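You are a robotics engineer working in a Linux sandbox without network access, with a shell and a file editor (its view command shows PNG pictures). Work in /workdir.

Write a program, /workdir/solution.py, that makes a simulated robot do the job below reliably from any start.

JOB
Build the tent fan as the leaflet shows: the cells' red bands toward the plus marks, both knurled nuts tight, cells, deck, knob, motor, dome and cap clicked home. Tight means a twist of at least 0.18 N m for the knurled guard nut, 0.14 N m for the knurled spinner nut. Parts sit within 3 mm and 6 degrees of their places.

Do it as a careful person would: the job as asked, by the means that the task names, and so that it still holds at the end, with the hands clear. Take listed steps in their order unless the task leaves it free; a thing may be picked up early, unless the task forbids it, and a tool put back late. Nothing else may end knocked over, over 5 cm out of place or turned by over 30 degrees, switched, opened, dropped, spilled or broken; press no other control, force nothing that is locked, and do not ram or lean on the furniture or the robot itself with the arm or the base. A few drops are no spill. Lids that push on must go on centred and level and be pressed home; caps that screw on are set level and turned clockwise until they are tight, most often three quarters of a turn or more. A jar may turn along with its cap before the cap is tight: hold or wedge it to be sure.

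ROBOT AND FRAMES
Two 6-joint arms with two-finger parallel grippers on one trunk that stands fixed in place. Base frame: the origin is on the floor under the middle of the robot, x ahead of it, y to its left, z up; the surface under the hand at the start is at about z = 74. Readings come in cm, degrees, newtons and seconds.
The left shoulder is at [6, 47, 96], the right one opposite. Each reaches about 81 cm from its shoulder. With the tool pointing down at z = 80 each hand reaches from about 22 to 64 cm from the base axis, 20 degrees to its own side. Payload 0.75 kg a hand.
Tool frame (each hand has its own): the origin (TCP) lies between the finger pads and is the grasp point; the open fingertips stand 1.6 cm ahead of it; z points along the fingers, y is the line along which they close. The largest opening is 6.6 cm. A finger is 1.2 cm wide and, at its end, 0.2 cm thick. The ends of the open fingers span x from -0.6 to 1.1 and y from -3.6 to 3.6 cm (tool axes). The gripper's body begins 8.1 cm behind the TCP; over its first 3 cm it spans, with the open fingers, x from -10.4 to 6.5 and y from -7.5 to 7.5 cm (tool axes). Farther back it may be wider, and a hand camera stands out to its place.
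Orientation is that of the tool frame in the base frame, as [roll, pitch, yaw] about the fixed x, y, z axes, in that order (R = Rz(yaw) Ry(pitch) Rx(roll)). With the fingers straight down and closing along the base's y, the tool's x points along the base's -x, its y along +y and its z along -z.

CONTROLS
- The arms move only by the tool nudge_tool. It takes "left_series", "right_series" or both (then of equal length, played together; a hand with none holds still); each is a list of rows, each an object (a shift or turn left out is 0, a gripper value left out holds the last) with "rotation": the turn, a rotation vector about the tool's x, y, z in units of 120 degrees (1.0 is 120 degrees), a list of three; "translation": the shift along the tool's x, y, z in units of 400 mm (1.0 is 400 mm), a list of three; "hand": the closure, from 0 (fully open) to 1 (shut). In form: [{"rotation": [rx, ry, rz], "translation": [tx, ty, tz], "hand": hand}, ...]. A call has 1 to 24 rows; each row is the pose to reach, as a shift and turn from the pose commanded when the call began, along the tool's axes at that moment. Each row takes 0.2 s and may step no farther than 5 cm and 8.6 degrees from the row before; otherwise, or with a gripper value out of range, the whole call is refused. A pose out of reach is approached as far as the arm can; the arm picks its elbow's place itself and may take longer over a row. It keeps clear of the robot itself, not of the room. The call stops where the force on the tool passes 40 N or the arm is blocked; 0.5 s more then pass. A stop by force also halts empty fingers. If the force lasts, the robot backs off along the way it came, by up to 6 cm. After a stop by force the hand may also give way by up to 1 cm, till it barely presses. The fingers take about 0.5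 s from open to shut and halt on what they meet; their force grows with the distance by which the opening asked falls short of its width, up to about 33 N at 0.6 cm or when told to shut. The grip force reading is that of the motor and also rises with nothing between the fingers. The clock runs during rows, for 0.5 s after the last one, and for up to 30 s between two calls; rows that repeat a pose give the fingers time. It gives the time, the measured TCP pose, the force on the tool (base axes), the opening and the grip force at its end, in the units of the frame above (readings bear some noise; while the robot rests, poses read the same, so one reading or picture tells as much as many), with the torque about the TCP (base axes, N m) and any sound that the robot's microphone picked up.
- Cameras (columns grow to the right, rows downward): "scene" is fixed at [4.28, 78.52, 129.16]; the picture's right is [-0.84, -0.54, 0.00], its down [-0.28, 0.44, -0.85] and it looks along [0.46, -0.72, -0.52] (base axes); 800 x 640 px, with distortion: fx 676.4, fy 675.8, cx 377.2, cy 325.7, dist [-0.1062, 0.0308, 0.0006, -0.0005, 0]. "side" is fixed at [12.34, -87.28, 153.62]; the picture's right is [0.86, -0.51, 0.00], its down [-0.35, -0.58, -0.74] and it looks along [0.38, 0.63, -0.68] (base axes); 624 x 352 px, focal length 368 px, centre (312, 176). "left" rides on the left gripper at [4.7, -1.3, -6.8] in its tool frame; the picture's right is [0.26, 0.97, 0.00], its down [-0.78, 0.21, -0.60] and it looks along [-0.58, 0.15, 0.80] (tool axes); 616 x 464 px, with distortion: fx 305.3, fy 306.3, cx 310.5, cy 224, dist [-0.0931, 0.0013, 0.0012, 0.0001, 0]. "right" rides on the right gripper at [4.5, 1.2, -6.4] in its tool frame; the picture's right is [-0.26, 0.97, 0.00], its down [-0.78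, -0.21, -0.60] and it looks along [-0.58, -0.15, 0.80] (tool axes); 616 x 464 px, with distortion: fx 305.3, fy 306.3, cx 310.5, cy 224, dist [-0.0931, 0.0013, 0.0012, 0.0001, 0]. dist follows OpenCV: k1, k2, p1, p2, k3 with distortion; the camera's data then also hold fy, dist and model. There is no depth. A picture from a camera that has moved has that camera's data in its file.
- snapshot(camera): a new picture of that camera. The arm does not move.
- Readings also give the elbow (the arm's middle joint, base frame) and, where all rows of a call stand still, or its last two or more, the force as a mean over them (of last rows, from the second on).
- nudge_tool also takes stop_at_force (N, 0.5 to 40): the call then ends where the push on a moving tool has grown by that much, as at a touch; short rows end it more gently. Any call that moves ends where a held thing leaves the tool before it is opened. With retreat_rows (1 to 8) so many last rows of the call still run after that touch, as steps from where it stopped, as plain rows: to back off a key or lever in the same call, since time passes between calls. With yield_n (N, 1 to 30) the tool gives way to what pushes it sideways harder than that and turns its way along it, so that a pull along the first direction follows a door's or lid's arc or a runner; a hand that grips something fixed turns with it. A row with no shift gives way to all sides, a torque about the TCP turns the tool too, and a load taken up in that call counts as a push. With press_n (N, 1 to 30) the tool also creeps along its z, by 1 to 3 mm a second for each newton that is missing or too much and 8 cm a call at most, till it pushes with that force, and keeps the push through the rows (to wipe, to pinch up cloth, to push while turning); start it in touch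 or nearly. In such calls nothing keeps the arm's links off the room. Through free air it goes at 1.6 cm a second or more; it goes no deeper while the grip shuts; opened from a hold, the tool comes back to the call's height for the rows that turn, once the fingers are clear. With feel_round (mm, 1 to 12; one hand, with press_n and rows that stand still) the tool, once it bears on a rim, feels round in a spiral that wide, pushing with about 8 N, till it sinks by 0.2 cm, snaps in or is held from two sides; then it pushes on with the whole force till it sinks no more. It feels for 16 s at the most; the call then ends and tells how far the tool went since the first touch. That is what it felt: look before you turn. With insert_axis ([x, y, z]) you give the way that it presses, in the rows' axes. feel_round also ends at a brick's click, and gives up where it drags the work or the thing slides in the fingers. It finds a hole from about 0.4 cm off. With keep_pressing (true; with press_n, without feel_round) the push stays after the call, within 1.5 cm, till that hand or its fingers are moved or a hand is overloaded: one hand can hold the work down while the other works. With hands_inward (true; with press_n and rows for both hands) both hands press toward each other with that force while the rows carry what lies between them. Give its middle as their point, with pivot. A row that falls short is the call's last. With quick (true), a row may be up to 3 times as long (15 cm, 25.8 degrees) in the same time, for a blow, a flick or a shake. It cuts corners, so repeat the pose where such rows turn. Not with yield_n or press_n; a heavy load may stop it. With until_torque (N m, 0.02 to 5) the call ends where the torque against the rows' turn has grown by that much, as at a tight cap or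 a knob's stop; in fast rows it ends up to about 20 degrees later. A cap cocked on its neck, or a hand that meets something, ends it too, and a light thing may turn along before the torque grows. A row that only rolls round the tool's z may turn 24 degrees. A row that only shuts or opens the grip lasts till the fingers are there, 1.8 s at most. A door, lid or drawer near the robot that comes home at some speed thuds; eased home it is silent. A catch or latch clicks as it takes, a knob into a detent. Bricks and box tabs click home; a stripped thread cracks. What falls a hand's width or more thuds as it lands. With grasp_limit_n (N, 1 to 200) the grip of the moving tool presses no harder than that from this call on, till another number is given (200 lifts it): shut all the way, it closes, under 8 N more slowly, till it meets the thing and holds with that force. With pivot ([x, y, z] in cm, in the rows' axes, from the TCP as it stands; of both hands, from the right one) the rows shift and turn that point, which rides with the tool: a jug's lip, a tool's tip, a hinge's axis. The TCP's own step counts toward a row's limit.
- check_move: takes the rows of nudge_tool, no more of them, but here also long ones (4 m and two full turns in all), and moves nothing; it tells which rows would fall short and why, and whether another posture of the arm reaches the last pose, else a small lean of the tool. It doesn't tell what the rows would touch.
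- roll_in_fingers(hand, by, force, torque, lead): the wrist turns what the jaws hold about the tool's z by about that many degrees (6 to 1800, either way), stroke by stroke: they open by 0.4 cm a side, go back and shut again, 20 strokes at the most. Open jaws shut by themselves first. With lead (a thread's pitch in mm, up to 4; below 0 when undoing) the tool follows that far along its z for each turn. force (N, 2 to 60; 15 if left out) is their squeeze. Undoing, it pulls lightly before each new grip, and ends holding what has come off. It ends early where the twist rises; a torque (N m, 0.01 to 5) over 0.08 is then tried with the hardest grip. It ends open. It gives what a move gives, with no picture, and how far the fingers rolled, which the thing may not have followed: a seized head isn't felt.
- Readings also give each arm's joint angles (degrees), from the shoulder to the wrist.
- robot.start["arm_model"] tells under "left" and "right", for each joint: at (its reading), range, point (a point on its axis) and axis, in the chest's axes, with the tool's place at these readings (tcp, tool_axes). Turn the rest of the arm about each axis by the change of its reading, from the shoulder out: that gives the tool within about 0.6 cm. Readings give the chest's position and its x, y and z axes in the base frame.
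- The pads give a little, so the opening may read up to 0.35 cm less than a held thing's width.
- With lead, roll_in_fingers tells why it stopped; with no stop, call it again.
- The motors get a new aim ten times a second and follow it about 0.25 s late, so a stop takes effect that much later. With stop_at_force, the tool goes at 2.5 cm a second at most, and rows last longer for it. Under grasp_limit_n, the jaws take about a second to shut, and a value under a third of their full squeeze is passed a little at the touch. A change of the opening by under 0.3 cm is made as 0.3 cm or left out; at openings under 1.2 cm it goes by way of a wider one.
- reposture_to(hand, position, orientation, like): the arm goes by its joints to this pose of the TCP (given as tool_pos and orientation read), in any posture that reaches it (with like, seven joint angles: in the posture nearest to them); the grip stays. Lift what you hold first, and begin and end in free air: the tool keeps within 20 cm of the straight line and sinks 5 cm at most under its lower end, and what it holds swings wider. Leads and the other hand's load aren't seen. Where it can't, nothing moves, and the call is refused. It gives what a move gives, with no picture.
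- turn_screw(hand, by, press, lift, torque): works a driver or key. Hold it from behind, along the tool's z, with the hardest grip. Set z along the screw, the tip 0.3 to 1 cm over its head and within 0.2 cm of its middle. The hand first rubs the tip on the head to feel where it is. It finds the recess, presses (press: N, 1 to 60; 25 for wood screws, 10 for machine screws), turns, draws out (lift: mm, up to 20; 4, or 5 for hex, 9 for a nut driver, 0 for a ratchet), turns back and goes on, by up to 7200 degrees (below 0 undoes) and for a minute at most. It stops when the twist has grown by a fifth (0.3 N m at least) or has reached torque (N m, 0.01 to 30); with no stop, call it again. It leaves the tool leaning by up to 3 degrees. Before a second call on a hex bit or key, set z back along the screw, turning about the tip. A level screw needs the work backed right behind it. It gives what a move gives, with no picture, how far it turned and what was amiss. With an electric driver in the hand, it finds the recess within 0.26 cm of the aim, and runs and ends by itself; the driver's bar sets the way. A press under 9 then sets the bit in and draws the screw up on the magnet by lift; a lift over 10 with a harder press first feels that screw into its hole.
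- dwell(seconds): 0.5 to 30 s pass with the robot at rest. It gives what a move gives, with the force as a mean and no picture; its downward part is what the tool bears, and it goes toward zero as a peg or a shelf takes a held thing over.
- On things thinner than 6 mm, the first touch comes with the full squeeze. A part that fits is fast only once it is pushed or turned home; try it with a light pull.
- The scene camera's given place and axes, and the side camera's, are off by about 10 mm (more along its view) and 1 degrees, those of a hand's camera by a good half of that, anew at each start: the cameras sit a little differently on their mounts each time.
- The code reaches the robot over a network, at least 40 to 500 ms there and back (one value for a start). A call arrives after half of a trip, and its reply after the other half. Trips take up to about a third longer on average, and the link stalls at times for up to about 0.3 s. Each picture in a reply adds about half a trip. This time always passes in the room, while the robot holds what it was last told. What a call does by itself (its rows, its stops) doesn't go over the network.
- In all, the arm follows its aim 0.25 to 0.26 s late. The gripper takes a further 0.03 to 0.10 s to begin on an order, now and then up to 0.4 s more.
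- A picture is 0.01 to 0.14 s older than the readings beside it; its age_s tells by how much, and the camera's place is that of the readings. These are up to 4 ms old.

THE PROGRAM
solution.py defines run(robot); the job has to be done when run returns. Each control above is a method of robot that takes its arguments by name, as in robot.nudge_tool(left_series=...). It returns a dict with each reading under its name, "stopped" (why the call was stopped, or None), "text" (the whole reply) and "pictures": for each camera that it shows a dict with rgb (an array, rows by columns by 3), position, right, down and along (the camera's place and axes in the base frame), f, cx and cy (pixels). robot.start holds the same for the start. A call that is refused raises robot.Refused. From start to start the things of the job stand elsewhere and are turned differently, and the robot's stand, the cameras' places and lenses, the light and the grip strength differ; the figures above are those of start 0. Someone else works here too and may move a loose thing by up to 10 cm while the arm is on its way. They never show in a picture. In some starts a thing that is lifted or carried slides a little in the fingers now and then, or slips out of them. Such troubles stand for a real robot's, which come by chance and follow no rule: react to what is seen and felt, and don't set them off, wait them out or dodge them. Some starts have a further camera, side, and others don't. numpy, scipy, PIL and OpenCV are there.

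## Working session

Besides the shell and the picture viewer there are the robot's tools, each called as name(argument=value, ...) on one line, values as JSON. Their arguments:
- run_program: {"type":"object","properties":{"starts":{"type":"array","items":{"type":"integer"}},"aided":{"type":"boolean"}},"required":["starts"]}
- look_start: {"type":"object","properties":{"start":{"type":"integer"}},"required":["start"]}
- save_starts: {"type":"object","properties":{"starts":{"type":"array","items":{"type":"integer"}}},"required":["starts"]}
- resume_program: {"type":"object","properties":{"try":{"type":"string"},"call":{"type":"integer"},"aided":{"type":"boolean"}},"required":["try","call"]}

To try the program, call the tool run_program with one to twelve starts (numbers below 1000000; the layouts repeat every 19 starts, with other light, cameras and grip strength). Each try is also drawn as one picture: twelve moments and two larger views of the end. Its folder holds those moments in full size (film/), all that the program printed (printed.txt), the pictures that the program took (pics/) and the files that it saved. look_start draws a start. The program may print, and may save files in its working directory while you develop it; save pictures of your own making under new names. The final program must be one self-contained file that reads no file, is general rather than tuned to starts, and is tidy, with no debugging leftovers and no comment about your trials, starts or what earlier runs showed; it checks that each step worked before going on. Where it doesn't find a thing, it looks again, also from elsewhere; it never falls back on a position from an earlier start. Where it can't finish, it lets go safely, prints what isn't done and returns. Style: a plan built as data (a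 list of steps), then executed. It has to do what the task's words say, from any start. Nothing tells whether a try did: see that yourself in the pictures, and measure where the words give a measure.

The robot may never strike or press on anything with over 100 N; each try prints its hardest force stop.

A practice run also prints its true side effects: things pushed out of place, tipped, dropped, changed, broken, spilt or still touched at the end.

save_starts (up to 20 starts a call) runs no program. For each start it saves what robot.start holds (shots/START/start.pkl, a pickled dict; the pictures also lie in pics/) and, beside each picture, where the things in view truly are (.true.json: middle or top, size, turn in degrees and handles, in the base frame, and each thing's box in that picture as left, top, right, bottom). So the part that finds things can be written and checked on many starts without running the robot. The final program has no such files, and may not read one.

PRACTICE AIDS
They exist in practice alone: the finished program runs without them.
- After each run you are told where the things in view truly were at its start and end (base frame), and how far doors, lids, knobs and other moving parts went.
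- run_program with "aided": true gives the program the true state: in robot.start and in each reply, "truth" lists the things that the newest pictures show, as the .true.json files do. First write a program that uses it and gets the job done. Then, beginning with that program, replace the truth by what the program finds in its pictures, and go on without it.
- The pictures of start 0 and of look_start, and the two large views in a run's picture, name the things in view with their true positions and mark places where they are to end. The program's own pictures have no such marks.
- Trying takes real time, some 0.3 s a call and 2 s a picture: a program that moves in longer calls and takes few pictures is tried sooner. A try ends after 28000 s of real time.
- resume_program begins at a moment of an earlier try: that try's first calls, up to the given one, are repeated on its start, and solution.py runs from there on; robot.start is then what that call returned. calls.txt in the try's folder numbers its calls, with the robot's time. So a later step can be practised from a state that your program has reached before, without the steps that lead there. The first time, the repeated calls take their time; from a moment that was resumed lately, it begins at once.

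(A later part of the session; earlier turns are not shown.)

```bash
cd /workdir && cat src/m_moves.py src/j_room.py
```

```text
# ---------------------------------------------------------------- picking up, putting down, making room

SPOTS = np.array([(x, y, TABLE) for x in range(24, 70, 2) for y in range(-70, 71, 2)], float)
PITCHES = (0, -15, 15, -25, 25, -35, 35, -42, 42, -50, 50)
SITE_RADIUS = 9.3


def shows_load(view):
    return any(view.shows(view.hand.load) or view.track(view.hand.load, leeway) for leeway in (2.0, 4.0))


def holds(bench, hand):
    """Whether the load is still in the fingers; a thin wall between them has to be seen."""
    width = GRIPS[hand.load.kind].width
    return hand.width > min(width - 0.7, 1.0) if width > 1 else shows_load(bench.look(hand))


def in_hand(bench, hand):
    """Takes a view, which has to show the load in the fingers."""
    view = bench.look(hand)
    if hand.width < GRIPS[hand.load.kind].width - 0.7 or not shows_load(view):
        raise Trouble(f"the {hand.load.kind} is not in the fingers as it was")
    return view


def pick(bench, hand, part, tool):
    grasp, planned, grip, plug = inv(part.world()) @ tool, part.middle(), GRIPS[part.kind], []
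    hand.open_to(open_width(part, swivel(part, tool)))
    bench.travel(hand, hand.joints_for(tool @ pose(-6 * Z)))
    for back in (2.5, 1.0, 0.3):
        view = bench.look(hand)
        if not view.has(part) or norm(part.middle() - planned) > 1.2:
            raise Trouble(f"the {part.kind} is not where it was")
        if part.kind == "motor":
            plug.append(view.plug_shares(part))
        hand.go(part.world() @ grasp @ pose(-back * Z))
    hand.land(part.world() @ grasp)
    hand.shut(grip.force)
    part.local = gripped(part, hand.local)
    if abs(hand.width - grip.width + 0.1) > 0.5:
        raise Trouble(f"the fingers missed the {part.kind}")
    bench.belief.attach(part, hand)
    bench.belief.loosen(part, SLID)
    hand.load = part
    hand.go(shifted(hand.local, 2.5 * Z))
    view = in_hand(bench, hand)
    if plug:
        part.local = part.local @ turn(Z, PLUG_TURNS[sum(plug, view.plug_shares(part)).argmax()])
        bench.belief.loosen(part, SLID)
        view.track(part)


def withdraw(hand, distance):
    hand.go(hand.local @ pose(-distance * Z))


def put(bench, hand, frame):
    part = hand.load
    bench.travel(hand, hand.joints_for(shifted(frame, 2.5 * Z) @ inv(part.local)))
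    shows_load(bench.look(hand))
    tool = frame @ inv(part.local)
    for height in (1.0, 0.3):
        hand.go(shifted(tool, height * Z))
    hand.push(shifted(tool, -0.2 * Z))
    hand.push(hand.local)
    hand.open_to(open_width(part))
    hand.load = None
    part.rest_on_table(bench.belief, part.world(), NUDGED)
    withdraw(hand, 5)


def footprint(part):
    """The radius of the room that a part needs on the table, with that for the fingers."""
    across = norm((part.shape.points - part.shape.middle) @ part.rests[0][:2, :3].T, axis=1).max()
    return max(across + 0.7, GRIPS[part.kind].width / 2 + 3)


def distances(places, part):
    return cKDTree(carry(part.world(), part.shape.cloud)[:, :2]).query(np.asarray(places)[..., :2])[0]


def blockers(bench, part, place):
    return [other for other in bench.loose() if other is not part and distances(place, other) < footprint(part)]


def crowding(bench, part):
    """For each spot, the cost of moving what is in this part's way there; off the table it is endless."""
    radius, room = footprint(part), np.array([bench.table.room(spot) for spot in SPOTS])
    cost = np.where(room > radius - 0.5, np.maximum(12 - room, 0) / 4, math.inf)
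    for other in bench.loose():
        if other is not part:
            short = radius - distances(SPOTS, other)
            cost += (short > 0) * (5 + other.shape.radius / 3) + np.clip(short + 2, 0, 2) / 5
    return cost


def choose_site(bench):
    """Chooses the arm that builds and the place where it does so with the least moving about."""
    best, crowded = math.inf, crowding(bench, bench.base)
    late = [part for part in bench.parts if KINDS.index(part.kind) > KINDS.index("bowl")]
    crowded += sum(3.0 * (distances(SPOTS, part) < 17) for part in late)
    for hand in bench.hands:
        cost = crowded + (np.abs(reach_to(hand, SPOTS) - 43) / 5) ** 3 + np.maximum(28 - np.abs(SPOTS[:, 1]), 0) / 2
        cost += sum(3.0 for part in bench.parts if reach_to(hand, part.middle()) > 68)
        if cost.min() < best:
            best, bench.builder, bench.site = cost.min(), hand, SPOTS[cost.argmin()]
    if best == math.inf:
        raise Trouble("there is no room to build")


def remoteness(bench, part, places, reclining):
    """How much is left to do with a part that lies there before the builder can use it."""
    reach, from_site = reach_to(bench.builder, places), norm((places - bench.site)[..., :2], axis=-1)
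    cost = np.interp(reach, (26, 34, 52, 57, 57.5, 68, 69, 120), (8, 0, 0, 1.5, 8, 11, 17, 22))
    if part is bench.base:
        return np.where(from_site < 1.5, 0, 9 + cost)
    if part.kind == "motor" and reclining:
        cost = np.interp(reach, (26, 44, 54, 60, 68, 69, 120), (32, 25, 21, 21, 26, 32, 37))
    return cost + np.maximum(21 - from_site, 0) / 3 + np.where(from_site < SITE_RADIUS + footprint(part), 99, 0)


def destinations(bench, hand, part, spoken_for, free):
    """The best few poses in which this hand might put a part down, with their costs."""
    crowded, reach, options = crowding(bench, part), reach_to(hand, SPOTS), []
    for place, radius in spoken_for:
        crowded[norm((SPOTS - place)[:, :2], axis=1) < radius + footprint(part) - 1] = math.inf
    if free:
        crowded[crowded > 5] = math.inf
    for rest in part.rests[::2]:
        cost = crowded + remoteness(bench, part, SPOTS, lying(rest)) + norm(SPOTS - part.middle(), axis=1) / 50
        rank = cost + np.interp(reach, (24, 30, 57, 70, 72), (99, 0, 0, 5, 99))
        if lying(rest) and not hand.load:
            rank[norm(SPOTS - part.middle(), axis=1) < 6] = math.inf
        for _ in range(7):
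            index = rank.argmin()
            if rank[index] > 90:
                break
            inward = yaw_of(shoulder(bench.builder.side) - SPOTS[index])
            for yaw in range(-180, 180, 15):
                frame = pose(SPOTS[index], yaw=inward + yaw) @ rest
                frame[:2, 3] += SPOTS[index, :2] - carry(frame, part.shape.middle)[:2]
                options.append((frame, cost[index] + (abs(yaw) / 15 if part.kind == "motor" and lying(rest) else 0)))
            rank[norm(SPOTS - SPOTS[index], axis=1) < 5] = math.inf
    return options


def landing(hand, part, grasp, options, points):
    """The cheapest of these poses for a part so held; one that is stood up may lean a little and settle."""
    def eased(frame, cost):
        pointing = (frame @ grasp)[:3, 2]
        over = angle(pointing, -Z) - 47
        if over > 0 and lying(part.world()) and not lying(frame):
            edge = frame[:3, 3] + 1.3 * unit(pointing * (1, 1, 0))
            frame, cost = pose(edge) @ turn(np.cross(Z, pointing), min(over, 12)) @ pose(-edge) @ frame, cost + over / 4
        return frame, cost

    def cost_there(frame):
        cost = posture_cost(hand, frame @ grasp)
        return cost if cost == math.inf else cost + room_cost(frame @ grasp, open_width(part), points)
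    upmost = min(part.twins(np.eye(4)), key=lambda twin: (part.rests[0] @ twin @ grasp)[2, 2])
    options = [(frame @ upmost if lying(frame) else frame, cost) for frame, cost in options]
    return cheapest([eased(*option) for option in options if (option[0] @ grasp)[2, 2] < -0.45], cost_there)


def set_down(bench, hand):
    part = hand.load
    frame, _ = landing(hand, part, inv(part.local), destinations(bench, hand, part, (), True), bench.points())
    if frame is None:
        raise Trouble(f"there is no place to put the {part.kind} down")
    put(bench, hand, frame)


def plan_move(bench, part, spoken_for, points, worst):
    """The hand, its pose at the part and the part's next pose, or None if all cost more than worst."""
    best, movable = None, [other for other in bench.loose() if other is not bench.base]
    clear = points if spoken_for[1:] else bench.points(part, *movable)
    for hand in bench.hands:
        reach = reach_to(hand, part.middle())
        options = destinations(bench, hand, part, spoken_for, len(spoken_for) > 1) if reach < 84 else []
        least = min((cost for _, cost in options), default=math.inf)
        grasps = grasps_of(part, PITCHES, SKEWS if part.kind == "cell" and reach > 68 else (0,)) if options else []
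        grasps = [(tool, cost + posture_cost(hand, tool)) for tool, cost in grasps]
        for tool, cost in sorted(grasps, key=lambda grasp: grasp[1]):
            if cost + least >= worst:
                break
            cost += room_cost(tool, open_width(part, swivel(part, tool)), points)
            if cost + least < worst:
                cheap = [(frame, there) for frame, there in options if cost + there < worst]
                frame, there = landing(hand, part, inv(gripped(part, tool)) @ tool, cheap, clear)
                if cost + there < worst:
                    best, worst = (hand, tool, frame), cost + there
    return best


def move(bench, part, spoken_for=()):
    """Takes a part to a better place, or else moves away one of the parts that hinder this."""
    plan = plan_move(bench, part, spoken_for, bench.points(part), 90)
    if plan:
        hand, tool, frame = plan
        claim = carry(frame, part.shape.middle), footprint(part)
        in_the_way = blockers(bench, part, claim[0])
    else:
        claim = part.middle(), footprint(part) + 3
        in_the_way = sorted((other for other in bench.loose() if other is not part and distances(claim[0], other) < 13
                             and not (other is bench.base and other.placed)), key=lambda other: distances(claim[0], other))
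    if plan and not in_the_way:
        pick(bench, hand, part, tool)
        put(bench, hand, frame)
    elif in_the_way and len(spoken_for) < 2:
        locate(bench, in_the_way[0])
        move(bench, in_the_way[0], (*spoken_for, claim))
    else:
        raise Trouble(f"neither hand can move the {part.kind}")


def place_base(bench):
    for _ in range(10):
        locate(bench, bench.base)
        if norm((bench.base.middle() - bench.site)[:2]) < 3:
            bench.base.placed = True
            return
        move(bench, bench.base)
    raise Trouble("the base does not get to its place")


def seating(bench, part, seat, grasp):
    """Of the twins of a seat, the one that suits the builder best with this grasp, and its cost."""
    def askew(tool):
        facing_in = max(-tool[:3, 0] @ seat.frame[:3, 3], 0)
        return angle(tool[:3, 2], seat.lean * X - Z) / 3 + facing_in / 2
    return cheapest([(twin, askew(twin @ grasp)) for twin in part.twins(seat.frame)],
                    lambda twin: posture_cost(bench.builder, bench.base.world() @ twin @ grasp))


def fetch(bench, part, seat):
    """Gets a part into the builder's fingers from straight above, moving it first if need be."""
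    hand = bench.builder
    for _ in range(8):
        locate(bench, part)
        points, back = bench.points(part), inv(part.world())
        grasps = [(tool, cost + posture_cost(hand, tool)) for tool, cost in grasps_of(part, (0,))]
        tool, cost = cheapest(grasps, lambda tool: room_cost(tool, open_width(part), points)
                              + seating(bench, part, seat, back @ tool)[1])
        if cost < 14:
            return pick(bench, hand, part, tool)
        move(bench, part)
    raise Trouble(f"the {part.kind} does not get within reach")


# ---------------------------------------------------------------- room for the hand

FINGER = dict(z=(-8.1, -5.0, -3.7, 1.55), front=(2.0, 2.8, 1.95, 0.9), back=(-3.2, -2.35, -2.0, -0.25),
              inner=(1.0, 0.85, 0.55, 0.0), outer=(3.2, 2.6, 2.45, 0.2))
HAND_BOXES = np.array([[(-7.5, -7.5, -22.0), (6.0, 7.5, -8.1)], [(-10.4, -3.5, -16.0), (0.0, 3.5, -9.8)],
                       [(2.5, -3.8, -11.0), (6.6, 3.8, -5.8)]])
HAND_CORNERS = np.array([(x, y, z) for box in HAND_BOXES for x in box[:, 0] for y in box[:, 1] for z in box[:, 2]])


def box_distance(points, low, high):
    beyond = np.maximum(low - points, points - high)
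    return norm(np.maximum(beyond, 0), axis=1) + np.minimum(beyond.max(1), 0)


def finger_distance(points, width):
    x, side, z = points[:, 0], np.abs(points[:, 1]) - width / 2, points[:, 2]
    front, back, inner, outer = (np.interp(z, FINGER["z"], FINGER[key]) for key in ("front", "back", "inner", "outer"))
    return np.maximum.reduce([x - front, back - x, 0.9 * (side - outer), inner - side, z - TIPS[2]])


def hand_room(tool, width, points):
    """The least distance of the hand from these points and of its body from the table; the body's counts less."""
    local = carry(inv(tool), points)
    local = local[(np.abs(local + 8 * Z) < 18).all(1)]
    body = min([box_distance(local, *box).min(initial=9) for box in HAND_BOXES]
               + [carry(tool, HAND_CORNERS)[:, 2].min() - TABLE])
    return min(finger_distance(local, width).min(initial=9), body - 0.5)


def part_room(shape, frame, points):
    """The least distance of a part's bounding box, or cylinder if it is round, from these points."""
    local, low, high = carry(inv(frame), points), shape.points.min(0), shape.points.max(0)
    across = norm(shape.points[:, :2], axis=1).max()
    return np.maximum(box_distance(local, low, high), norm(local[:, :2], axis=1) - across).min(initial=9)


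def raised(hand, tool, height):
    """Joint angles for the tool so much higher, drawn in toward the shoulder as far as need be."""
    tool = shifted(tool, Z * height)
    inward = unit((shoulder(hand.side) - tool[:3, 3]) * (1, 1, 0))
    for distance in np.arange(0, 25, 0.5):
        q = hand.joints_for(shifted(tool, inward * distance))
        if q[2] > USABLE[2, 0] + 2:
            break
    return q


def laden_room(hand, tool, points):
    """The least distance of a hand and its load from these points and from the table."""
    least = min(hand_room(tool, hand.width, points), carry(tool, TIPS)[2] - TABLE)
    if hand.load:
        shape, frame = hand.load.shape, tool @ hand.load.local
        least = min(least, part_room(shape, frame, points), carry(frame, shape.points)[:, 2].min() - TABLE)
    return least


def clearing(hand, tools, points, needed):
    """Joint angles along these poses, raised to have the room needed, and by how much they fall short of it."""
    def rise_at(tool, room):
        best = -math.inf, 0
        for rise in (0, 1, 2, 3, 4.5, 6, 8, 10, 12.5, 15, 19, 23):
            spare = min(laden_room(hand, hand.tool_at(raised(hand, tool, rise)), points) - room, 0)
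            best = (spare, rise) if spare > best[0] + 0.05 else best
            if best[0] > -0.06:
                break
        return best
    spares, rises = np.transpose([rise_at(tool, room) for tool, room in zip(tools, needed)])
    return [raised(hand, tool, rise) for tool, rise in zip(tools, maximum_filter1d(rises, 5))], -spares.min()


def travel(hand, goal, points, margin=1.5):
    """Goes to these joint angles over all that is in the way; a load is carried slowly, low and straight."""
    pace = 2.0 if hand.load else 4.0
    swung = np.array([hand.tool_at(q) for q in [hand.q, *between(hand.side, hand.q, goal, pace)]])
    low, straight = swung.copy(), swung.copy()
    straight[:, :2, 3] = np.linspace(*swung[[0, -1], :2, 3], len(swung))
    low[:, 2, 3] = straight[:, 2, 3] = swung[[0, -1], 2, 3].min()
    for tools in (straight, low, swung) if hand.load else (swung,):
        needed = np.min([laden_room(hand, end, points) + 0.5 * norm((tools - end)[:, :2, 3], axis=1)
                         for end in swung[[0, -1]]], 0)
        path, short = clearing(hand, tools, points, np.minimum(needed, margin))
        path = [hand.q, *path, goal]
        if short < margin and all(reachable(q, -3) for q in path[1:]) and np.abs(np.diff(path, axis=0)).max() < 60:
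            return hand.follow(path[1:], 3.0 if hand.load else 4.5)
    raise Trouble(f"the {hand.side} arm finds no free way")
```

```bash
cd /workdir && cat src/f_belief.py src/d_vision.py src/e_arm.py
```

```text
# ---------------------------------------------------------------- what is known, and how well

TABLE = 74.0


def spread_of(shift, degrees):
    """Covariance of a step; each argument is one deviation or three."""
    return np.diag(np.concatenate([np.ones(3) * shift, np.ones(3) * np.radians(degrees)]) ** 2)


class Body:
    """Something with an uncertain pose in its parent's frame."""

    def __init__(self, local, parent=None, shape=None):
        self.local, self.parent, self.shape, self.slot = local, parent, shape, None

    def world(self):
        return self.local if self.parent is None else self.parent.world() @ self.local

    def own_slopes(self):
        return np.eye(6)

    def correct(self, step):
        self.local = self.local @ step_pose(step)


class Belief:
    """A Kalman filter over the arms' errors, the cameras' mounts and the parts' poses."""

    def __init__(self):
        self.bodies, self.spread = [], np.zeros((0, 0))

    def add(self, body, spread):
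        body.slot = slice(len(self.spread), len(self.spread) + len(spread))
        self.bodies.append(body)
        self.spread = np.pad(self.spread, (0, len(spread)))
        self.spread[body.slot, body.slot] = spread
        return body

    def slopes(self, body):
        """The step of a body, in its own axes, for a change of the state."""
        out, below = np.zeros((6, len(self.spread))), np.eye(4)
        while body is not None:
            if body.slot:
                out[:, body.slot] = adjoint(inv(below)) @ body.own_slopes()
            body, below = body.parent, body.local @ below
        return out

    def relative(self, body, other):
        """A body's pose in another's frame, and its slopes."""
        frame = body.world() if other is None else inv(other.world()) @ body.world()
        return frame, self.slopes(body) - adjoint(inv(frame)) @ self.slopes(other)

    def fuse(self, slopes, noise, stiffness, pull):
        """Takes in a measurement of a step, given as the curvature and slope of its misfit."""
        link = self.spread @ slopes.T
        gain = link @ inv(np.eye(len(pull)) + stiffness @ (slopes @ link + noise))
        self.spread -= gain @ stiffness @ link.T
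        self.spread = (self.spread + self.spread.T) / 2
        change = gain @ pull
        for body in self.bodies:
            body.correct(change[body.slot])

    def attach(self, body, parent):
        """From now on the body moves with this parent."""
        local, slopes = self.relative(body, parent)
        mapping = np.eye(len(self.spread))
        mapping[body.slot] = slopes
        self.spread, body.local, body.parent = mapping @ self.spread @ mapping.T, local, parent

    @staticmethod
    def in_own_axes(body, spread):
        turning = adjoint(pose(axes=body.world()[:3, :3].T))
        return turning @ spread @ turning.T

    def loosen(self, body, spread):
        """The body may have moved by so much, along the world's axes."""
        self.spread[body.slot, body.slot] += self.in_own_axes(body, spread)

    def reset(self, body, local, parent, spread):
        body.local, body.parent = local, parent
        self.spread[body.slot], self.spread[:, body.slot] = 0, 0
        self.loosen(body, spread)


class Arm(Body):
    """The tool where it truly is: the readings with offsets of the joints and the stand, and some slack."""

    SLACK = spread_of(0.05, 0.13)

    def __init__(self, belief, side):
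        super().__init__(np.eye(4))
        self.belief, self.side, self.q, self.errors = belief, side, np.zeros(6), np.zeros(18)
        belief.add(self, block_diag(np.diag([0.8, 0.6, 0.5, 2.3, 1.5, 3.0]) ** 2, spread_of(0.3, 0.35), self.SLACK))
        self.camera = belief.add(Body(np.eye(4), self), spread_of((0.5, 0.5, 1.0), 0.6))
        self.fingers = Body(np.eye(4), self)

    def stand(self):
        top = shoulder(self.side)
        return pose(top) @ step_pose(self.errors[6:12]) @ pose(-top)

    def tool_at(self, q):
        return self.stand() @ forward(self.side, q + self.errors[:6]) @ step_pose(self.errors[12:])

    def joints_for(self, tool):
        """The readings at which the tool truly has this pose."""
        return inverse(self.side, inv(step_pose(self.errors[12:]) @ inv(tool) @ self.stand())) - self.errors[:6]

    def own_slopes(self):
        by_stand = adjoint(inv(self.local) @ pose(shoulder(self.side)))
        return np.hstack([jacobian(self.side, self.q + self.errors[:6]), by_stand, np.eye(6)])

    def correct(self, step):
        self.errors += step
        self.local = self.tool_at(self.q)

    def moved_to(self, told):
        """Takes a new reading; the farther the tool went, the less its old slack tells."""
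        distance, degrees = gap(forward(self.side, self.q), told)
        kept, slack = math.exp(-distance / 20 - degrees / 60), slice(self.slot.stop - 6, self.slot.stop)
        self.belief.spread[slack] *= kept
        self.belief.spread[:, slack] *= kept
        self.belief.spread[slack, slack] += (1 - kept ** 2) * self.SLACK
        self.errors[12:] *= kept
        self.q = inverse(self.side, told)
        self.local = self.tool_at(self.q)


Fit = namedtuple("Fit", "frame share count stiffness pull")
MODEL_NOISE = spread_of(0.012, 0.08)


def fit_edges(picture, others, shape, start, spread, up):
    """Moves a shape from a pose in the camera's frame, known within this spread, onto the picture's edges."""
    frame, prior, blur = start, inv(spread), None
    outline = Outline(picture, [(shape, frame), *others], 0, up, 0, spacing=8.0)
    if outline.count >= 3:
        slopes = outline.slopes(frame)
        blur = np.clip(np.sqrt(((slopes @ spread) * slopes).sum(1).mean()), 1.5, 16)
    while blur:
        outline = Outline(picture, [(shape, frame), *others], 0, up, 2.5 * blur + 1, spacing=3.0 + blur / 3)
        if outline.count < 6:
            break
        for _ in range(3):
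            for _ in range(3):
                misfit, weight, _ = outline.pull(frame, blur)
                slopes, weight = outline.slopes(frame), weight / (blur ** 2 * (1 + outline.count / 100))
                stiffness, pull = slopes.T @ (slopes * weight[:, None]), slopes.T @ (weight * misfit)
                gone = pose_step(inv(start) @ frame)
                frame = frame @ step_pose(np.linalg.solve(stiffness + prior, pull - prior @ gone))
            if blur <= 0.8:
                share = np.average(outline.pull(frame, 0.6)[1], weights=outline.clearness)
                return Fit(frame, share, outline.count, stiffness, pull + stiffness @ gone)
            blur = max(0.7 * blur, 0.8)
    return Fit(start, 0.0, 0, None, None)

# ---------------------------------------------------------------- pictures and edge fitting

OPPONENT = np.array([[1 / 3, 1 / 3, 1 / 3], [0.5, 0, -0.5], [-0.25, 0.5, -0.25]], np.float32)
TONES, LEEWAY = np.hsplit(np.array(list(COLOURS.values())), 2)
DARK_LIFT = 12.0


class Picture:
    """A picture with its lens, its colours taken relative to the table's."""

    def __init__(self, data, table_tone=None):
        self.rgb = data["rgb"].astype(np.float32)
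        self.size = np.array(self.rgb.shape[1::-1])
        self.focal = np.array([data["f"], data.get("fy", data["f"])], float)
        self.centre = np.array([data["cx"], data["cy"]], float)
        self.dist = np.array(data.get("dist", np.zeros(5)), float)
        u, _, vt = np.linalg.svd(np.array([data["right"], data["down"], data["along"]], float).T)
        self.told = pose(data["position"], u @ vt)
        tones = self.tones(self.rgb[::4, ::4].reshape(-1, 3), 0.0)
        bluish = tones[(np.abs(tones - (5.0, -0.2, 0.025)) < (0.7, 0.12, 0.05)).all(1)]
        enough = len(bluish) > len(tones) / 12 or table_tone is None
        self.table_tone = np.median(bluish if len(bluish) else tones, axis=0) if enough else table_tone

    def tones(self, rgb, reference=None):
        reference = self.table_tone if reference is None else reference
        return np.log(np.maximum(rgb, 0) + DARK_LIFT) @ OPPONENT.T - reference

    def project(self, points):
        x, y = (points[..., :2] / np.maximum(points[..., 2:], 0.1)).T
        k1, k2, p1, p2, _ = self.dist
        r2 = np.minimum(x * x + y * y, 3.0)
        gain = 1 + r2 * (k1 + k2 * r2)
        bent = np.stack([x * gain + 2 * p1 * x * y + p2 * (r2 + 2 * x * x),
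                         y * gain + 2 * p2 * x * y + p1 * (r2 + 2 * y * y)]).T
        return bent * self.focal + self.centre

    def rays(self, pixels):
        pixels = np.asarray(pixels, float).reshape(-1, 2)
        rays = np.column_stack([(pixels - self.centre) / self.focal, np.ones(len(pixels))])
        for _ in range(8):
            rays[:, :2] += (pixels - self.project(rays)) / self.focal * 1.1
        return rays

    def inside(self, pixels, margin=0):
        return ((pixels > margin) & (pixels < self.size - 1 - margin)).all(-1)

    def sample(self, pixels):
        return cv2.remap(self.rgb, pixels.astype(np.float32), None, cv2.INTER_CUBIC, borderMode=cv2.BORDER_REPLICATE)


def tone_misfit(tones, paint, shade=0.0):
    """Squared distance of colours from those of a paint."""
    return (((tones - TONES[paint] - np.multiply.outer(shade, X)) / LEEWAY[paint]) ** 2).sum(-1)


class Outline:
    """Points on the edges of one body that show in a picture, each with the edges found near it."""

    def __init__(self, picture, bodies, index, up, reach, spacing=3.0):
        self.picture, (shape, frame) = picture, bodies[index]
        shown, (a, b, one, other) = shape.facing(frame), shape.edges.T
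        edges = np.flatnonzero((shown[one] != shown[other]) | (shown[one] & shape.sharp))
        ends = carry(frame, shape.points)
        edges = edges[np.minimum(ends[a[edges], 2], ends[b[edges], 2]) > 1.0]
        flat = picture.project(ends)
        lengths = np.minimum(norm(flat[a[edges]] - flat[b[edges]], axis=1), 600) + 1e-9
        marks = np.arange(spacing / 2, lengths.sum(), max(spacing, lengths.sum() / 900))
        which = np.searchsorted(np.cumsum(lengths), marks)
        share = ((np.cumsum(lengths)[which] - marks) / lengths[which])[:, None]
        start, end = shape.points[a[edges[which]]], shape.points[b[edges[which]]]
        points = start + share * (end - start)
        seen = carry(frame, points)
        pixels = picture.project(seen)
        along = picture.project(carry(frame, points + 0.01 * (end - start))) - pixels
        across = along[:, ::-1] * (1, -1) / np.maximum(norm(along, axis=1, keepdims=True), 1e-9)
        beside = pixels[:, None] + np.array([-2.4, -0.5, 0.5, 2.4])[:, None] * across[:, None]
        depth, paint, normal, owner = (v.reshape(len(pixels), 4, *v.shape[1:])
                                       for v in cast(picture.rays(beside), bodies))
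        shade = np.where(owner < 0, 0.0, 0.3 * (normal @ up - 1))
        tone = TONES[paint] + shade[..., None] * X
        own = (owner[:, 1:3] == index) & (np.abs(depth[:, 1:3] - seen[:, 2:]) < 0.35)
        change = norm(np.diff(tone, axis=1), axis=2)
        foot = (shown[one] != shown[other])[edges[which]] & (np.abs(depth[:, 1] - depth[:, 2]) < 0.3)
        clean = np.where(paint[:, 1] != paint[:, 2], (paint[:, 0] == paint[:, 1]) & (paint[:, 2] == paint[:, 3]),
                         (change[:, 0] < 0.08) & (change[:, 1] > 0.17) & (change[:, 2] < 0.08) & ~foot)
        keep = (picture.inside(pixels, 5) & own.any(1) & clean & (depth.min(1) > seen[:, 2] - 0.8)
                & (depth[:, 1:3].min(1) > seen[:, 2] - 0.35))
        self.points, self.pixels, self.across = points[keep], pixels[keep], across[keep]
        self.paint, self.shade, self.own = paint[keep, 1:3], shade[keep, 1:3], own[keep]
        self.count, self.clearness = len(self.points), np.where(self.paint[:, 0] == self.paint[:, 1], 0.25, 1.0)
        self.offsets, self.worth, self.brighter = np.zeros((3, self.count, 5))
        if self.count and reach:
            self.search(reach)

    def search(self, reach):
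        picture, rows = self.picture, np.arange(self.count)[:, None]
        steps = np.arange(-2 * int(reach + 4), 2 * int(reach + 4) + 1) / 2
        lines = self.pixels[:, None] + steps[:, None] * self.across[:, None]
        along = (self.across[:, ::-1] * (1, -1))[:, None]
        profile = sum(picture.sample(lines + k * along) for k in (-1.1, 0, 1.1)) / 3
        slope = np.gradient(cv2.GaussianBlur(profile, (7, 1), 1.1), 0.5, axis=1)
        strength = norm(slope, axis=2)
        mid, before, after = strength[:, 5:-5], strength[:, 4:-6], strength[:, 6:-4]
        left = picture.tones((profile[:, :-10] + profile[:, 1:-9]) / 2)
        right = picture.tones((profile[:, 10:] + profile[:, 9:-1]) / 2)
        worst = np.where(self.own, 9.0, 4.5)
        misfit = sum(np.minimum(tone_misfit(tones, self.paint[:, [k]], self.shade[:, [k]]), worst[:, [k]])
                     for k, tones in enumerate((left, right)))
        expected = TONES[self.paint[:, 1]] - TONES[self.paint[:, 0]] + np.diff(self.shade) * X
        weights = np.where((self.paint[:, :1] == self.paint[:, 1:]), 1.0, (0.4, 1.6, 1.6))
        expected, found = (expected * weights)[:, None], (right - left) * weights[:, None]
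        agreement = (expected * found).sum(2) / (norm(expected, axis=2) * norm(found, axis=2) + 1e-6)
        agreement[(self.paint == PAINT["steel"]).any(1) & (self.paint != PAINT["black"]).all(1)] = 0.7
        contrast = mid / (profile[:, 5:-5].mean(2) + 40.0)
        worth = (np.exp(-misfit / 5) * np.clip(agreement + 0.1, 0, 1) * contrast ** 2 / (contrast ** 2 + 0.06 ** 2)
                 * ((mid >= before) & (mid > after)))
        best = np.argsort(-worth, axis=1)[:, :5]
        # Each edge is placed along the colour direction that shading and shadows disturb least.
        sides = [profile[rows, best + k] for k in (0, 10)]
        spread = 36.0 * np.eye(3) + sum(0.03 * side[..., None] * side[..., None, :] for side in sides)
        direction = np.linalg.solve(spread, (sides[1] - sides[0])[..., None])
        near = (slope[rows[..., None], best[..., None] + np.arange(1, 10)] @ direction)[..., 0]
        peak = np.argmax(near[..., 1:-1], axis=2)[..., None]
        before, mid, after = (np.take_along_axis(near, peak + k, 2)[..., 0] for k in range(3))
        finer = np.clip(0.25 * (before - after) / np.minimum(before - 2 * mid + after, -1e-9), -0.25, 0.25)
        self.offsets = steps[best + 2 + peak[..., 0]] + finer
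        self.worth, self.brighter = worth[rows, best], np.tanh(3 * (right - left)[rows, best, 0])

    def moved(self, frame):
        """How far each point lies across its edge from where it was sampled."""
        return ((self.picture.project(carry(frame, self.points)) - self.pixels) * self.across).sum(1)

    def pull(self, frame, blur, bloom=0.0):
        """Misfit, weight and brighter side of each point, the edges weighted by their nearness."""
        off = self.offsets + bloom * self.brighter - self.moved(frame)[:, None]
        weight = self.worth * np.exp(-0.5 * (off / blur) ** 2)
        total = weight.sum(1) + 1e-12
        return (weight * off).sum(1) / total, total / (total + 0.06), (weight * self.brighter).sum(1) / total

    def slopes(self, frame):
        """Derivatives of moved() by a step of the body in its own axes."""
        seen = carry(frame, self.points)
        flat = self.picture.project(seen)
        by_shift = np.stack([((self.picture.project(seen + 1e-3 * axis) - flat) * self.across).sum(1) / 1e-3
                             for axis in frame[:3, :3].T], 1)
        return np.hstack([by_shift, np.cross(self.points, by_shift)])


# ---------------------------------------------------------------- arm kinematics

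SIDE = {"left": -1, "right": 1}
UPPER_ARM, FOREARM, HAND, ELBOW_BEND = 30.59, 30.0, 19.97, 11.25
USABLE = np.array([[-169, 169], [-98, 69.5], [23, 172], [-169, 169], [15, 120], [-169, 169]])
DOWN = np.diag([-1.0, 1.0, -1.0])


def shoulder(side):
    return np.array([6.0, -47.0 * SIDE[side], 96.0])


def about_z(degrees):
    c, s = math.cos(math.radians(degrees)), math.sin(math.radians(degrees))
    return np.array([[c, -s, 0], [s, c, 0], [0, 0, 1]])


def about_y(degrees):
    c, s = math.cos(math.radians(degrees)), math.sin(math.radians(degrees))
    return np.array([[c, 0, s], [0, 1, 0], [-s, 0, c]])


def chain(side, q):
    """The tool's pose, and a point on each joint's axis with that axis."""
    sign, top = SIDE[side], shoulder(side)
    waist = about_z(sign * q[0])
    elbow = top + waist @ about_y(q[1] + ELBOW_BEND)[:, 2] * UPPER_ARM
    forearm = waist @ about_y(q[1] + q[2]) @ about_z(sign * q[3])
    wrist = elbow + forearm[:, 2] * FOREARM
    tool = np.eye(4)
    tool[:3, :3] = forearm @ about_y(q[4]) @ about_z(sign * q[5])
    tool[:3, 3] = wrist + tool[:3, 2] * HAND
    axes = [sign * Z, waist[:, 1], waist[:, 1], sign * forearm[:, 2], forearm[:, 1], sign * tool[:3, 2]]
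    return tool, np.array([top, top, elbow, wrist, wrist, wrist]), np.array(axes)


def forward(side, q):
    return chain(side, q)[0]


def inverse(side, tool):
    """Joint angles for a tool pose, elbow up and wrist bent down; out of reach, the arm is stretched."""
    sign, wrist = SIDE[side], tool[:3, 3] - tool[:3, 2] * HAND - shoulder(side)
    bend = math.acos(np.clip((wrist @ wrist - UPPER_ARM ** 2 - FOREARM ** 2) / (2 * UPPER_ARM * FOREARM), -1, 1))
    lean = angle(wrist, Z) - yaw_of((UPPER_ARM + FOREARM * math.cos(bend), FOREARM * math.sin(bend)))
    q2, q3 = lean - ELBOW_BEND, math.degrees(bend) + ELBOW_BEND
    rest = (about_z(yaw_of(wrist)) @ about_y(q2 + q3)).T @ tool[:3, :3]
    return np.array([sign * yaw_of(wrist), q2, q3, sign * yaw_of(rest[:, 2]), angle(rest[:, 2], Z),
                     sign * yaw_of((-rest[2, 0], rest[2, 1]))])


def jacobian(side, q):
    """Step of the tool, in its own axes, for a degree of each joint."""
    tool, points, axes = chain(side, q)
    return math.radians(1) * np.hstack([np.cross(axes, tool[:3, 3] - points) @ tool[:3, :3], axes @ tool[:3, :3]]).T
```

```bash
cd /workdir && cat src/h_search.py; cat tmp/devrun.py; cat build.py; cat tmp/lg.sh; cat tmp/x2.py
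```

```text
# ---------------------------------------------------------------- searching a picture for parts

GRID = 0.3
HIDDEN = 9.0


def pattern_of(bodies):
    """Sample points of what shows of these bodies from above, by paint; the table rings them."""
    reach = max(norm(carry(frame, shape.points)[:, :2], axis=1).max() for shape, frame in bodies) + 1.0
    axis = np.arange(-reach, reach, 0.15)
    ground = np.stack([*np.meshgrid(axis, axis), np.zeros((len(axis),) * 2)], 2).reshape(-1, 3)
    eye = pose(200 * Z, DOWN)
    rays = carry(inv(eye), ground) / 200
    depth, paint, _, owner = cast(rays, [(shape, inv(eye) @ frame) for shape, frame in bodies])
    points = carry(eye, rays * np.minimum(depth, 200)[:, None])
    away = 0.15 * cv2.distanceTransform((owner < 0).reshape(len(axis), -1).astype(np.uint8), cv2.DIST_L2, 3).ravel()
    points[owner < 0, 2], paint[paint == PAINT["finger"]] = points[:, 2].max(), PAINT["black"]
    groups = {index: points[(paint == index) & ((owner >= 0) | (np.abs(away - 0.7) < 0.2))] for index in set(paint)}
    return {index: np.random.default_rng(0).permutation(group)[:int(min(2 * len(group) ** 0.5, 40))]
            for index, group in groups.items() if len(group) > 12}


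def likeness(tones, paint, rivals=()):
    """The chance that colours are those of this paint and none of its rivals'."""
    odds = {index: np.exp(-0.5 * tone_misfit(tones, index)) / LEEWAY[index].prod() ** 0.5 for index in {paint, *rivals}}
    return np.where(tones[..., 0] < HIDDEN, odds[paint] / (sum(odds.values()) + 1.5), 0.3).astype(np.float32)


class Ground:
    """A picture laid out over the table, without what some bodies hide."""

    def __init__(self, picture, camera, hiding):
        self.picture, self.back, self.layers = picture, inv(camera), {}
        reach = 1.3 * (camera[2, 3] - TABLE)
        self.cells = np.stack(np.meshgrid(*(np.arange(at - reach, at + reach, GRID) for at in camera[:2, 3])), 2)
        coarse = np.mgrid[2:picture.size[1]:4, 2:picture.size[0]:4][::-1].transpose(1, 2, 0)
        hidden = (cast(picture.rays(coarse), hiding)[3] >= 0).reshape(coarse.shape[:2]).astype(np.uint8)
        self.tones = picture.tones(cv2.GaussianBlur(picture.rgb, (0, 0), 0.7)).astype(np.float32)
        self.tones[cv2.resize(cv2.dilate(hidden, np.ones((3, 3))), picture.size) > 0] = HIDDEN

    def tones_at(self, points):
        seen = carry(self.back, points)
        pixels = np.where(seen[..., 2:] > 0.55 * norm(seen, axis=-1, keepdims=True), self.picture.project(seen), -9)
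        return cv2.remap(self.tones, pixels.astype(np.float32), None, cv2.INTER_NEAREST, borderValue=(HIDDEN,) * 3)

    def layer(self, height):
        if height not in self.layers:
            self.layers[height] = self.tones_at(np.insert(self.cells, 2, TABLE + height, 2))
        return self.layers[height]

    def in_the_open(self, pattern, frame):
        """Whether nearly all of a pattern is in sight there, and mostly with the table round it."""
        table = PAINT["table"]
        ring = carry(frame, [pattern[table], pattern[table] * (1, 1, 0)])
        inner = carry(frame, [np.concatenate([points for paint, points in pattern.items() if paint != table])])
        return ((self.tones_at(inner)[..., 0] < HIDDEN).mean() > 0.8
                and likeness(self.tones_at(ring), table, pattern).max(0).mean() > 0.5)

    def candidates(self, pattern, yaws, count):
        """The likeliest poses of a pattern on the table, each with its score."""
        pad, maps, (rows, columns) = int(12 / GRID), {}, self.cells.shape[:2]
        heights = {paint: np.round(points[:, 2] * 2) / 2 for paint, points in pattern.items()}
        for paint in pattern:
            for height in set(heights[paint]):
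                levels = (height, 0.0) if paint == PAINT["table"] else (height,)
                chance = np.max([likeness(self.layer(level), paint, pattern) for level in levels], 0)
                maps[paint, height] = np.pad(cv2.dilate(chance, np.ones((2, 2))), pad)
        scores, total = np.ones((len(yaws), rows, columns), np.float32), sum(map(len, pattern.values()))
        for score, yaw in zip(scores, yaws):
            for paint, points in pattern.items():
                cells = np.round(carry(turn(Z, yaw), points)[:, :2] / GRID + 0.5).astype(int) + pad
                hits = sum(maps[paint, height][y:y + rows, x:x + columns] for (x, y), height in zip(cells, heights[paint]))
                score *= (hits / len(points) + 0.02) ** (len(points) / total)
        found = []
        for _ in range(count):
            yaw, row, column = np.unravel_index(scores.argmax(), scores.shape)
            found.append((pose((*self.cells[row, column], TABLE), yaw=yaws[yaw]), scores[yaw, row, column]))
            alike = np.abs(wrap(yaws - yaws[yaw])) < 50
            scores[alike, max(row - 7, 0):row + 8, max(column - 7, 0):column + 8] = 0
        return [(frame, score) for frame, score in found if self.in_the_open(pattern, frame)]


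class Table:
    """Where things can be put down, and the leaflet or wall that leans back behind that."""

    CELLS = np.stack([*np.meshgrid(np.arange(110.0), np.arange(-90.0, 90)), np.full((180, 110), TABLE)], 2)

    def __init__(self, grounds):
        tones = np.array([ground.tones_at(self.CELLS) for ground in grounds])
        blue = (likeness(tones, PAINT["table"], [PAINT["grey"], PAINT["black"]]) > 0.6).any(0)
        white = (likeness(tones, PAINT["white"], [PAINT["table"]]) > 0.6).any(0) & ~blue
        blue, white = (cv2.morphologyEx(mask.astype(np.uint8), cv2.MORPH_OPEN, np.ones((size, size)))
                       for mask, size in ((blue, 3), (white, 2)))
        _, patches, sizes, _ = cv2.connectedComponentsWithStats(blue)
        top = np.isin(patches, 1 + np.flatnonzero(sizes[1:, cv2.CC_STAT_AREA] > 150)).astype(np.uint8)
        top = cv2.fillConvexPoly(top, cv2.convexHull(cv2.findNonZero(top)), 1)
        white[:, :60] = 0
        white &= cv2.erode(cv2.dilate(top, np.ones((1, 9))), np.ones((7, 1)))
        feet = np.array([self.CELLS[row, white[row].argmax()] for row in np.flatnonzero(white.any(1))]).reshape(-1, 3)
        self.wall = np.concatenate([feet + (0.55 * height, 0, height) for height in range(24)])
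        top[np.maximum.accumulate(cv2.dilate(white, np.ones((5, 3))), axis=1) > 0] = 0
        self.inset = cv2.distanceTransform(top, cv2.DIST_L2, 5)

    def room(self, place):
        """How far a place is from the top's edge and the leaflet."""
        return self.inset[round(place[1]) + 90, round(place[0])] - 1


# ---- dev wrapper: logging, overlays, checkpoints
import traceback, builtins
ROBOT=None; TROUBLES=[]; T0=time.time()
def log(*a):
    with open('log.txt','a') as f: builtins.print(f'{ROBOT.n:4d}',*a,file=f)
_read=Hand.read
def read(h,reply):
    _read(h,reply)
    if ROBOT and hasattr(h,'aim'):
        with open('detail.txt','a') as f: builtins.print(ROBOT.n,'%.1f'%reply['t'],h.side[0],'tips',carry(h.local,TIPS),'q',h.q,'F',reply[h.side+'_ft_force'],'T',reply[h.side+'_ft_torque'],'w',h.width,file=f)
Hand.read=read
np.set_printoptions(linewidth=300)
def small_overlay(v,n):
    pic=v.picture; im=cv2.resize((255*(pic.rgb[:,:,::-1]/255)**0.7).astype(np.uint8),None,fx=2,fy=2,interpolation=cv2.INTER_CUBIC); back=inv(v.hand.camera.world())
    for b in [v.hand.fingers]+[p for p in v.parts if p.known]:
        fr=back@b.world(); s=b.shape; sh=s.facing(fr); a,c,one,other=s.edges.T; e=(sh[one]!=sh[other])|(sh[one]&s.sharp); P=carry(fr,s.points)
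        if P[:,2].min()<1 or angle(P.mean(0),Z)>65: continue
        px=((pic.project(P)+0.5)*32-8).astype(int); f=v.fits.get(b); col=(255,200,0) if f is None else (0,255,0) if f.share>GOOD_FIT else (0,0,255)
        for i,j in zip(a[e],c[e]):
            m=1+int(norm(px[i]-px[j])/16/14)
            for q in pic.project(P[i]+np.arange(m)[:,None]/m*(P[j]-P[i])): cv2.circle(im,tuple(((q+0.5)*32-8).astype(int)),14,col,-1,cv2.LINE_AA,4)
    cv2.putText(im,str(n),(5,25),0,0.9,(0,255,255),2); cv2.imwrite(f'ov_{n:04d}.jpg',im,[cv2.IMWRITE_JPEG_QUALITY,80])
def truth_errors(v):
    out=[]
    for t in (ROBOT.last.get('truth') or []):
        k=NAMES.get(t['name']); c=[p for p in v.parts if p.kind==k and p.known and p in v.fits]
        if not c: continue
        d=min((p.middle()-t['centre'] for p in c),key=norm)
        if norm(d)>1.3 and (k!='cell' or norm(d)<3): out.append(f'{k}!{norm(d):.1f}')
    return ' '.join(out)
_look=Bench.look
def look(s,hand,kinds=()):
    v=_look(s,hand,kinds); small_overlay(v,ROBOT.n); back=inv(hand.camera.world())
    with open('views.pkl','ab') as f: pickle.dump(dict(n=ROBOT.n,side=hand.side,told=v.picture.told,tone=v.picture.table_tone,cam=hand.camera.world(),width=hand.width,tool=back@hand.local,parts=[(p.kind,back@p.world(),v.fits[p].share if p in v.fits else None,'held' if p is hand.load else 'seat' if p.seat else '') for p in v.parts if p.known]),f)
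    log('   see',hand.side[0],' '.join(f"{getattr(b,'kind','fin')[:4]}{'*' if b is hand.load else ''}:{f.share:.2f}/{f.count}" for b,f in v.fits.items() if b is hand.load or b is hand.fingers or b.seat or b.kind in('base',*kinds) or f.count>10 and f.share<0.6),truth_errors(v)); return v
Bench.look=look
def traced(name,tell,owner=None):
    f=getattr(owner,name) if owner else globals()[name]
    def g(*a,**k):
        r=f(*a,**k); log(' ',name,tell(r,*a,**k)); return r
    setattr(owner,name,g) if owner else globals().__setitem__(name,g)
def before(name,tell):
    f=globals()[name]
    def g(*a,**k): log(name,tell(*a,**k)); return f(*a,**k)
    globals()[name]=g
before('pick',lambda b,h,p,t:f'{p.kind} {h.side} at {p.middle()} tilt {angle(t[:3,2],-Z):.0f} q {h.joints_for(t).round()}')
before('put',lambda b,h,f:f'{h.load.kind} at {f[:3,3]} w {h.width}')
before('locate',lambda b,p:p.kind)
before('recover',lambda b:'')
before('peek',lambda b,v:'')
before('press_on',lambda b,p:p.kind)
traced('choose_site',lambda r,b:f'{b.builder.side} {b.site}')
traced('survey',lambda r,b:'; '.join(f'{p.kind} {p.middle()[:2].round(1)}' for p in b.parts))
def state(r,s,*a): return f'{r} off {s.offset()} tilt {angle((inv(s.bench.base.world())@s.part.world())[:3,2],s.frame[:3,2]):.1f} F {s.hand.force} w {s.hand.width} open {s.bench.open_catches()}'
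for n_ in ('hover','line_up','sink','press'): traced(n_,state,Fitting)
traced('push',lambda r,h,t,f=0:f'{f} z {h.local[2,3]:.2f} lag {h.local[2,3]-t[2,3]:.2f} F {h.force} {r or ""}',Hand)
traced('roll',lambda r,h,d,*a,**k:f'{d} q6 {h.q[5]:.0f} T {h.twist} F {h.force} w {h.width} {r or ""}',Hand)
traced('descend',lambda r,h,d:f'{d:.2f} z {h.local[2,3]:.2f} F {h.force}',Hand)
traced('land',lambda r,h,t:f'short {h.local[2,3]-t[2,3]:.2f} F {h.force}',Hand)
traced('plug_shares',lambda r,v,m:f'{PLUG_TURNS[r.argmax()]} '+''.join(str(int(10*x)) for x in r),View)
traced('shut',lambda r,h,f:f'{f} w {h.width}',Hand)
traced('come_over',lambda r,b,z,roll,pt=TIPS:f'{carry(inv(b.base.world())@b.builder.local,pt)-z} q6 {b.builder.q[5]:.0f}')
_settle=settle
def settle(b,p): log('  settle',p.kind,(p.local-home_of(b,p))[:3,3],'tilt %.1f'%angle(p.local[:3,2],home_of(b,p)[:3,2])); _settle(b,p)
_attempt=attempt
def attempt(name,action):
    def act():
        try: action()
        except Trouble as t:
            log('TROUBLE',name,t); TROUBLES.append(name)
            if len(TROUBLES)>9: print('too many troubles'); raise SystemExit
            raise
        except Exception: log('BUG',traceback.format_exc()); print('BUG',traceback.format_exc()[-300:]); raise SystemExit
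    return _attempt(name,act)
_carry_out=carry_out
def carry_out(bench,step):
    i=next(k for k,s in enumerate(PLAN) if s is step); open(f'state_{ROBOT.n:04d}_{i}.bin','wb').write(dumps((bench,i))); log('=====',i,step.name,'%.0f s'%(time.time()-T0))
    return _carry_out(bench,step)
def run(robot):
    global ROBOT
    ROBOT=robot=Counted(robot,N0); bench,i=loads(base64.b64decode(STATE),robot) if STATE else (Bench(robot),0)
    try: execute(bench,PLAN[i:STOP])
    except SystemExit: pass
    log('real %.0f s'%(time.time()-T0))
# usage: build.py dev [state.bin] [stop index] | build.py final
import sys,base64
sys.path[:0]=['/workdir','/workdir/tmp']
from dev import *
s=source()
if sys.argv[1]!='final':
    s+=open('tmp/devkit.py').read()+open('tmp/devkit2.py').read().split('def checkpoint')[0]+'STATE=None; N0=0; STOP=None\n'
    for a in sys.argv[2:]:
        if a.endswith('.bin'): s+=f"STATE={base64.b64encode(open(a,'rb').read())!r}; N0={int(os.path.basename(a).split('_')[1])}\n"
        else: s+=f'STOP={int(a)}\n'
    s+=open('tmp/devrun.py').read()
    if sys.argv[1]!='dev': s+=open(sys.argv[1]).read()
open('solution.py','w').write(s)
# static checks: undefined globals, unknown attributes, unused names
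import dis,builtins,types,ast,re
g={}; code=compile(s,'solution.py','exec'); exec(code,g)
def walk(c):
    yield c
    for k in c.co_consts:
        if isinstance(k,types.CodeType): yield from walk(k)
for c in walk(code):
    for i in dis.get_instructions(c):
        if i.opname=='LOAD_GLOBAL' and i.argval not in g and not hasattr(builtins,i.argval): print('UNDEFINED',i.argval,'in',c.co_name)
src=source(); tree=ast.parse(src)
stored={n.attr for n in ast.walk(tree) if isinstance(n,ast.Attribute) and isinstance(n.ctx,ast.Store)}|{n.name for n in ast.walk(tree) if isinstance(n,ast.FunctionDef)}
fields={f for v in g.values() if isinstance(v,type) for f in dir(v)}
for n in ast.walk(tree):
    if isinstance(n,ast.Attribute) and isinstance(n.ctx,ast.Load) and n.attr not in stored|fields and not any(hasattr(m,n.attr) for m in (g['np'],g['np'].ndarray,g['np'].linalg,g['cv2'],g['math'],re,list,dict,str,set,slice,g['np'].ufunc,g['np'].random,g['np'].random.Generator)) and n.attr not in('Refused','start'): print('ATTRIBUTE?',n.attr,n.lineno)
names=[n.name for n in ast.walk(tree) if isinstance(n,(ast.FunctionDef,ast.ClassDef))]+[t.id for n in tree.body if isinstance(n,ast.Assign) for t in ast.walk(n) if isinstance(t,ast.Name) and isinstance(t.ctx,ast.Store)]
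for n in names:
    if len(re.findall(rf'\b{n}\b',src))<2 and not n.startswith('__'): print('UNUSED',n)
for k,l in enumerate(src.split('\n')):
    if len(l)>124: print('LONG',k+1,len(l))
#!/bin/bash
# usage: lg.sh run start from to [width]
awk -v a=$3 -v b=$4 '$1>=a && $1<=b' /workdir/runs/$(printf %03d $1)_start$2/log.txt | sed -E 's/ [a-z]+:0.00\/0//g; s/; the commanded pose.*//; s/nudge_tool //; s/ +/ /g' | grep -v " push " | cut -c1-${5:-150}
def run(robot):
    global ROBOT
    ROBOT=robot=Counted(robot,N0); B,i=loads(base64.b64decode(STATE),robot); h=B.builder; seat=PLAN[10].arguments[0]
    if not h.load:
        fetch(B,B.loose('motor')[0],seat); Fitting(B,seat).hover(); open(f'state_{ROBOT.n:04d}_10.bin','wb').write(dumps((B,i)))
    f=Fitting(B,seat)
    def off():
        rel=inv(B.base.world())@f.part.world(); d=B.base.world()[:3,:3]@(rel-f.frame)[:3,3]; r=unit((B.site-shoulder(h.side))*(1,1,0))
        return '(%.2f %.2f %.2f y%.1f)'%(d@r,d@np.cross(Z,r),d[2],math.degrees(spin_vector(inv(f.frame)@rel)[2]))
    for k,(x,y) in enumerate(((0,0),(0,0),(0,0),(0.2,0),(0,0.2),(-0.2,0),(0,-0.2),(0.2,0.2),(-0.2,-0.2),(0,0))):
        f.aside=pose((x,y,0)); f.hover(); f.line_up(); out=[off()]; height=f.offset()[2]
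        while f.offset()[2]>0.55 and f.offset()[2]<height+0.25:
            height-=0.22; h.lower(0.22)
        out+=[off(),h.force]
        if f.offset()[2]>0.55:
            t=ROBOT.last['t']; r=h.call('nudge_tool',**{h.side+'_series':[dict(hand=1.0)]*2},press_n=6,feel_round=4); h.read(r); h.aim,h.lag=h.q-DROOP,DROOP.copy()
            out+=['feel %.0fs'%(r['t']-t),off(),h.force,[l[:200] for l in r['text'].split('\n') if not l.startswith(('left_','right_','t:','chest'))]]
        log('X',x,y,*out,B.sounds)
        h.push(h.local); h.go(shifted(h.local,2.5*Z),1.0); see_work(B); log('X   after',B.base.middle(),B.sounds); B.sounds.clear()
```

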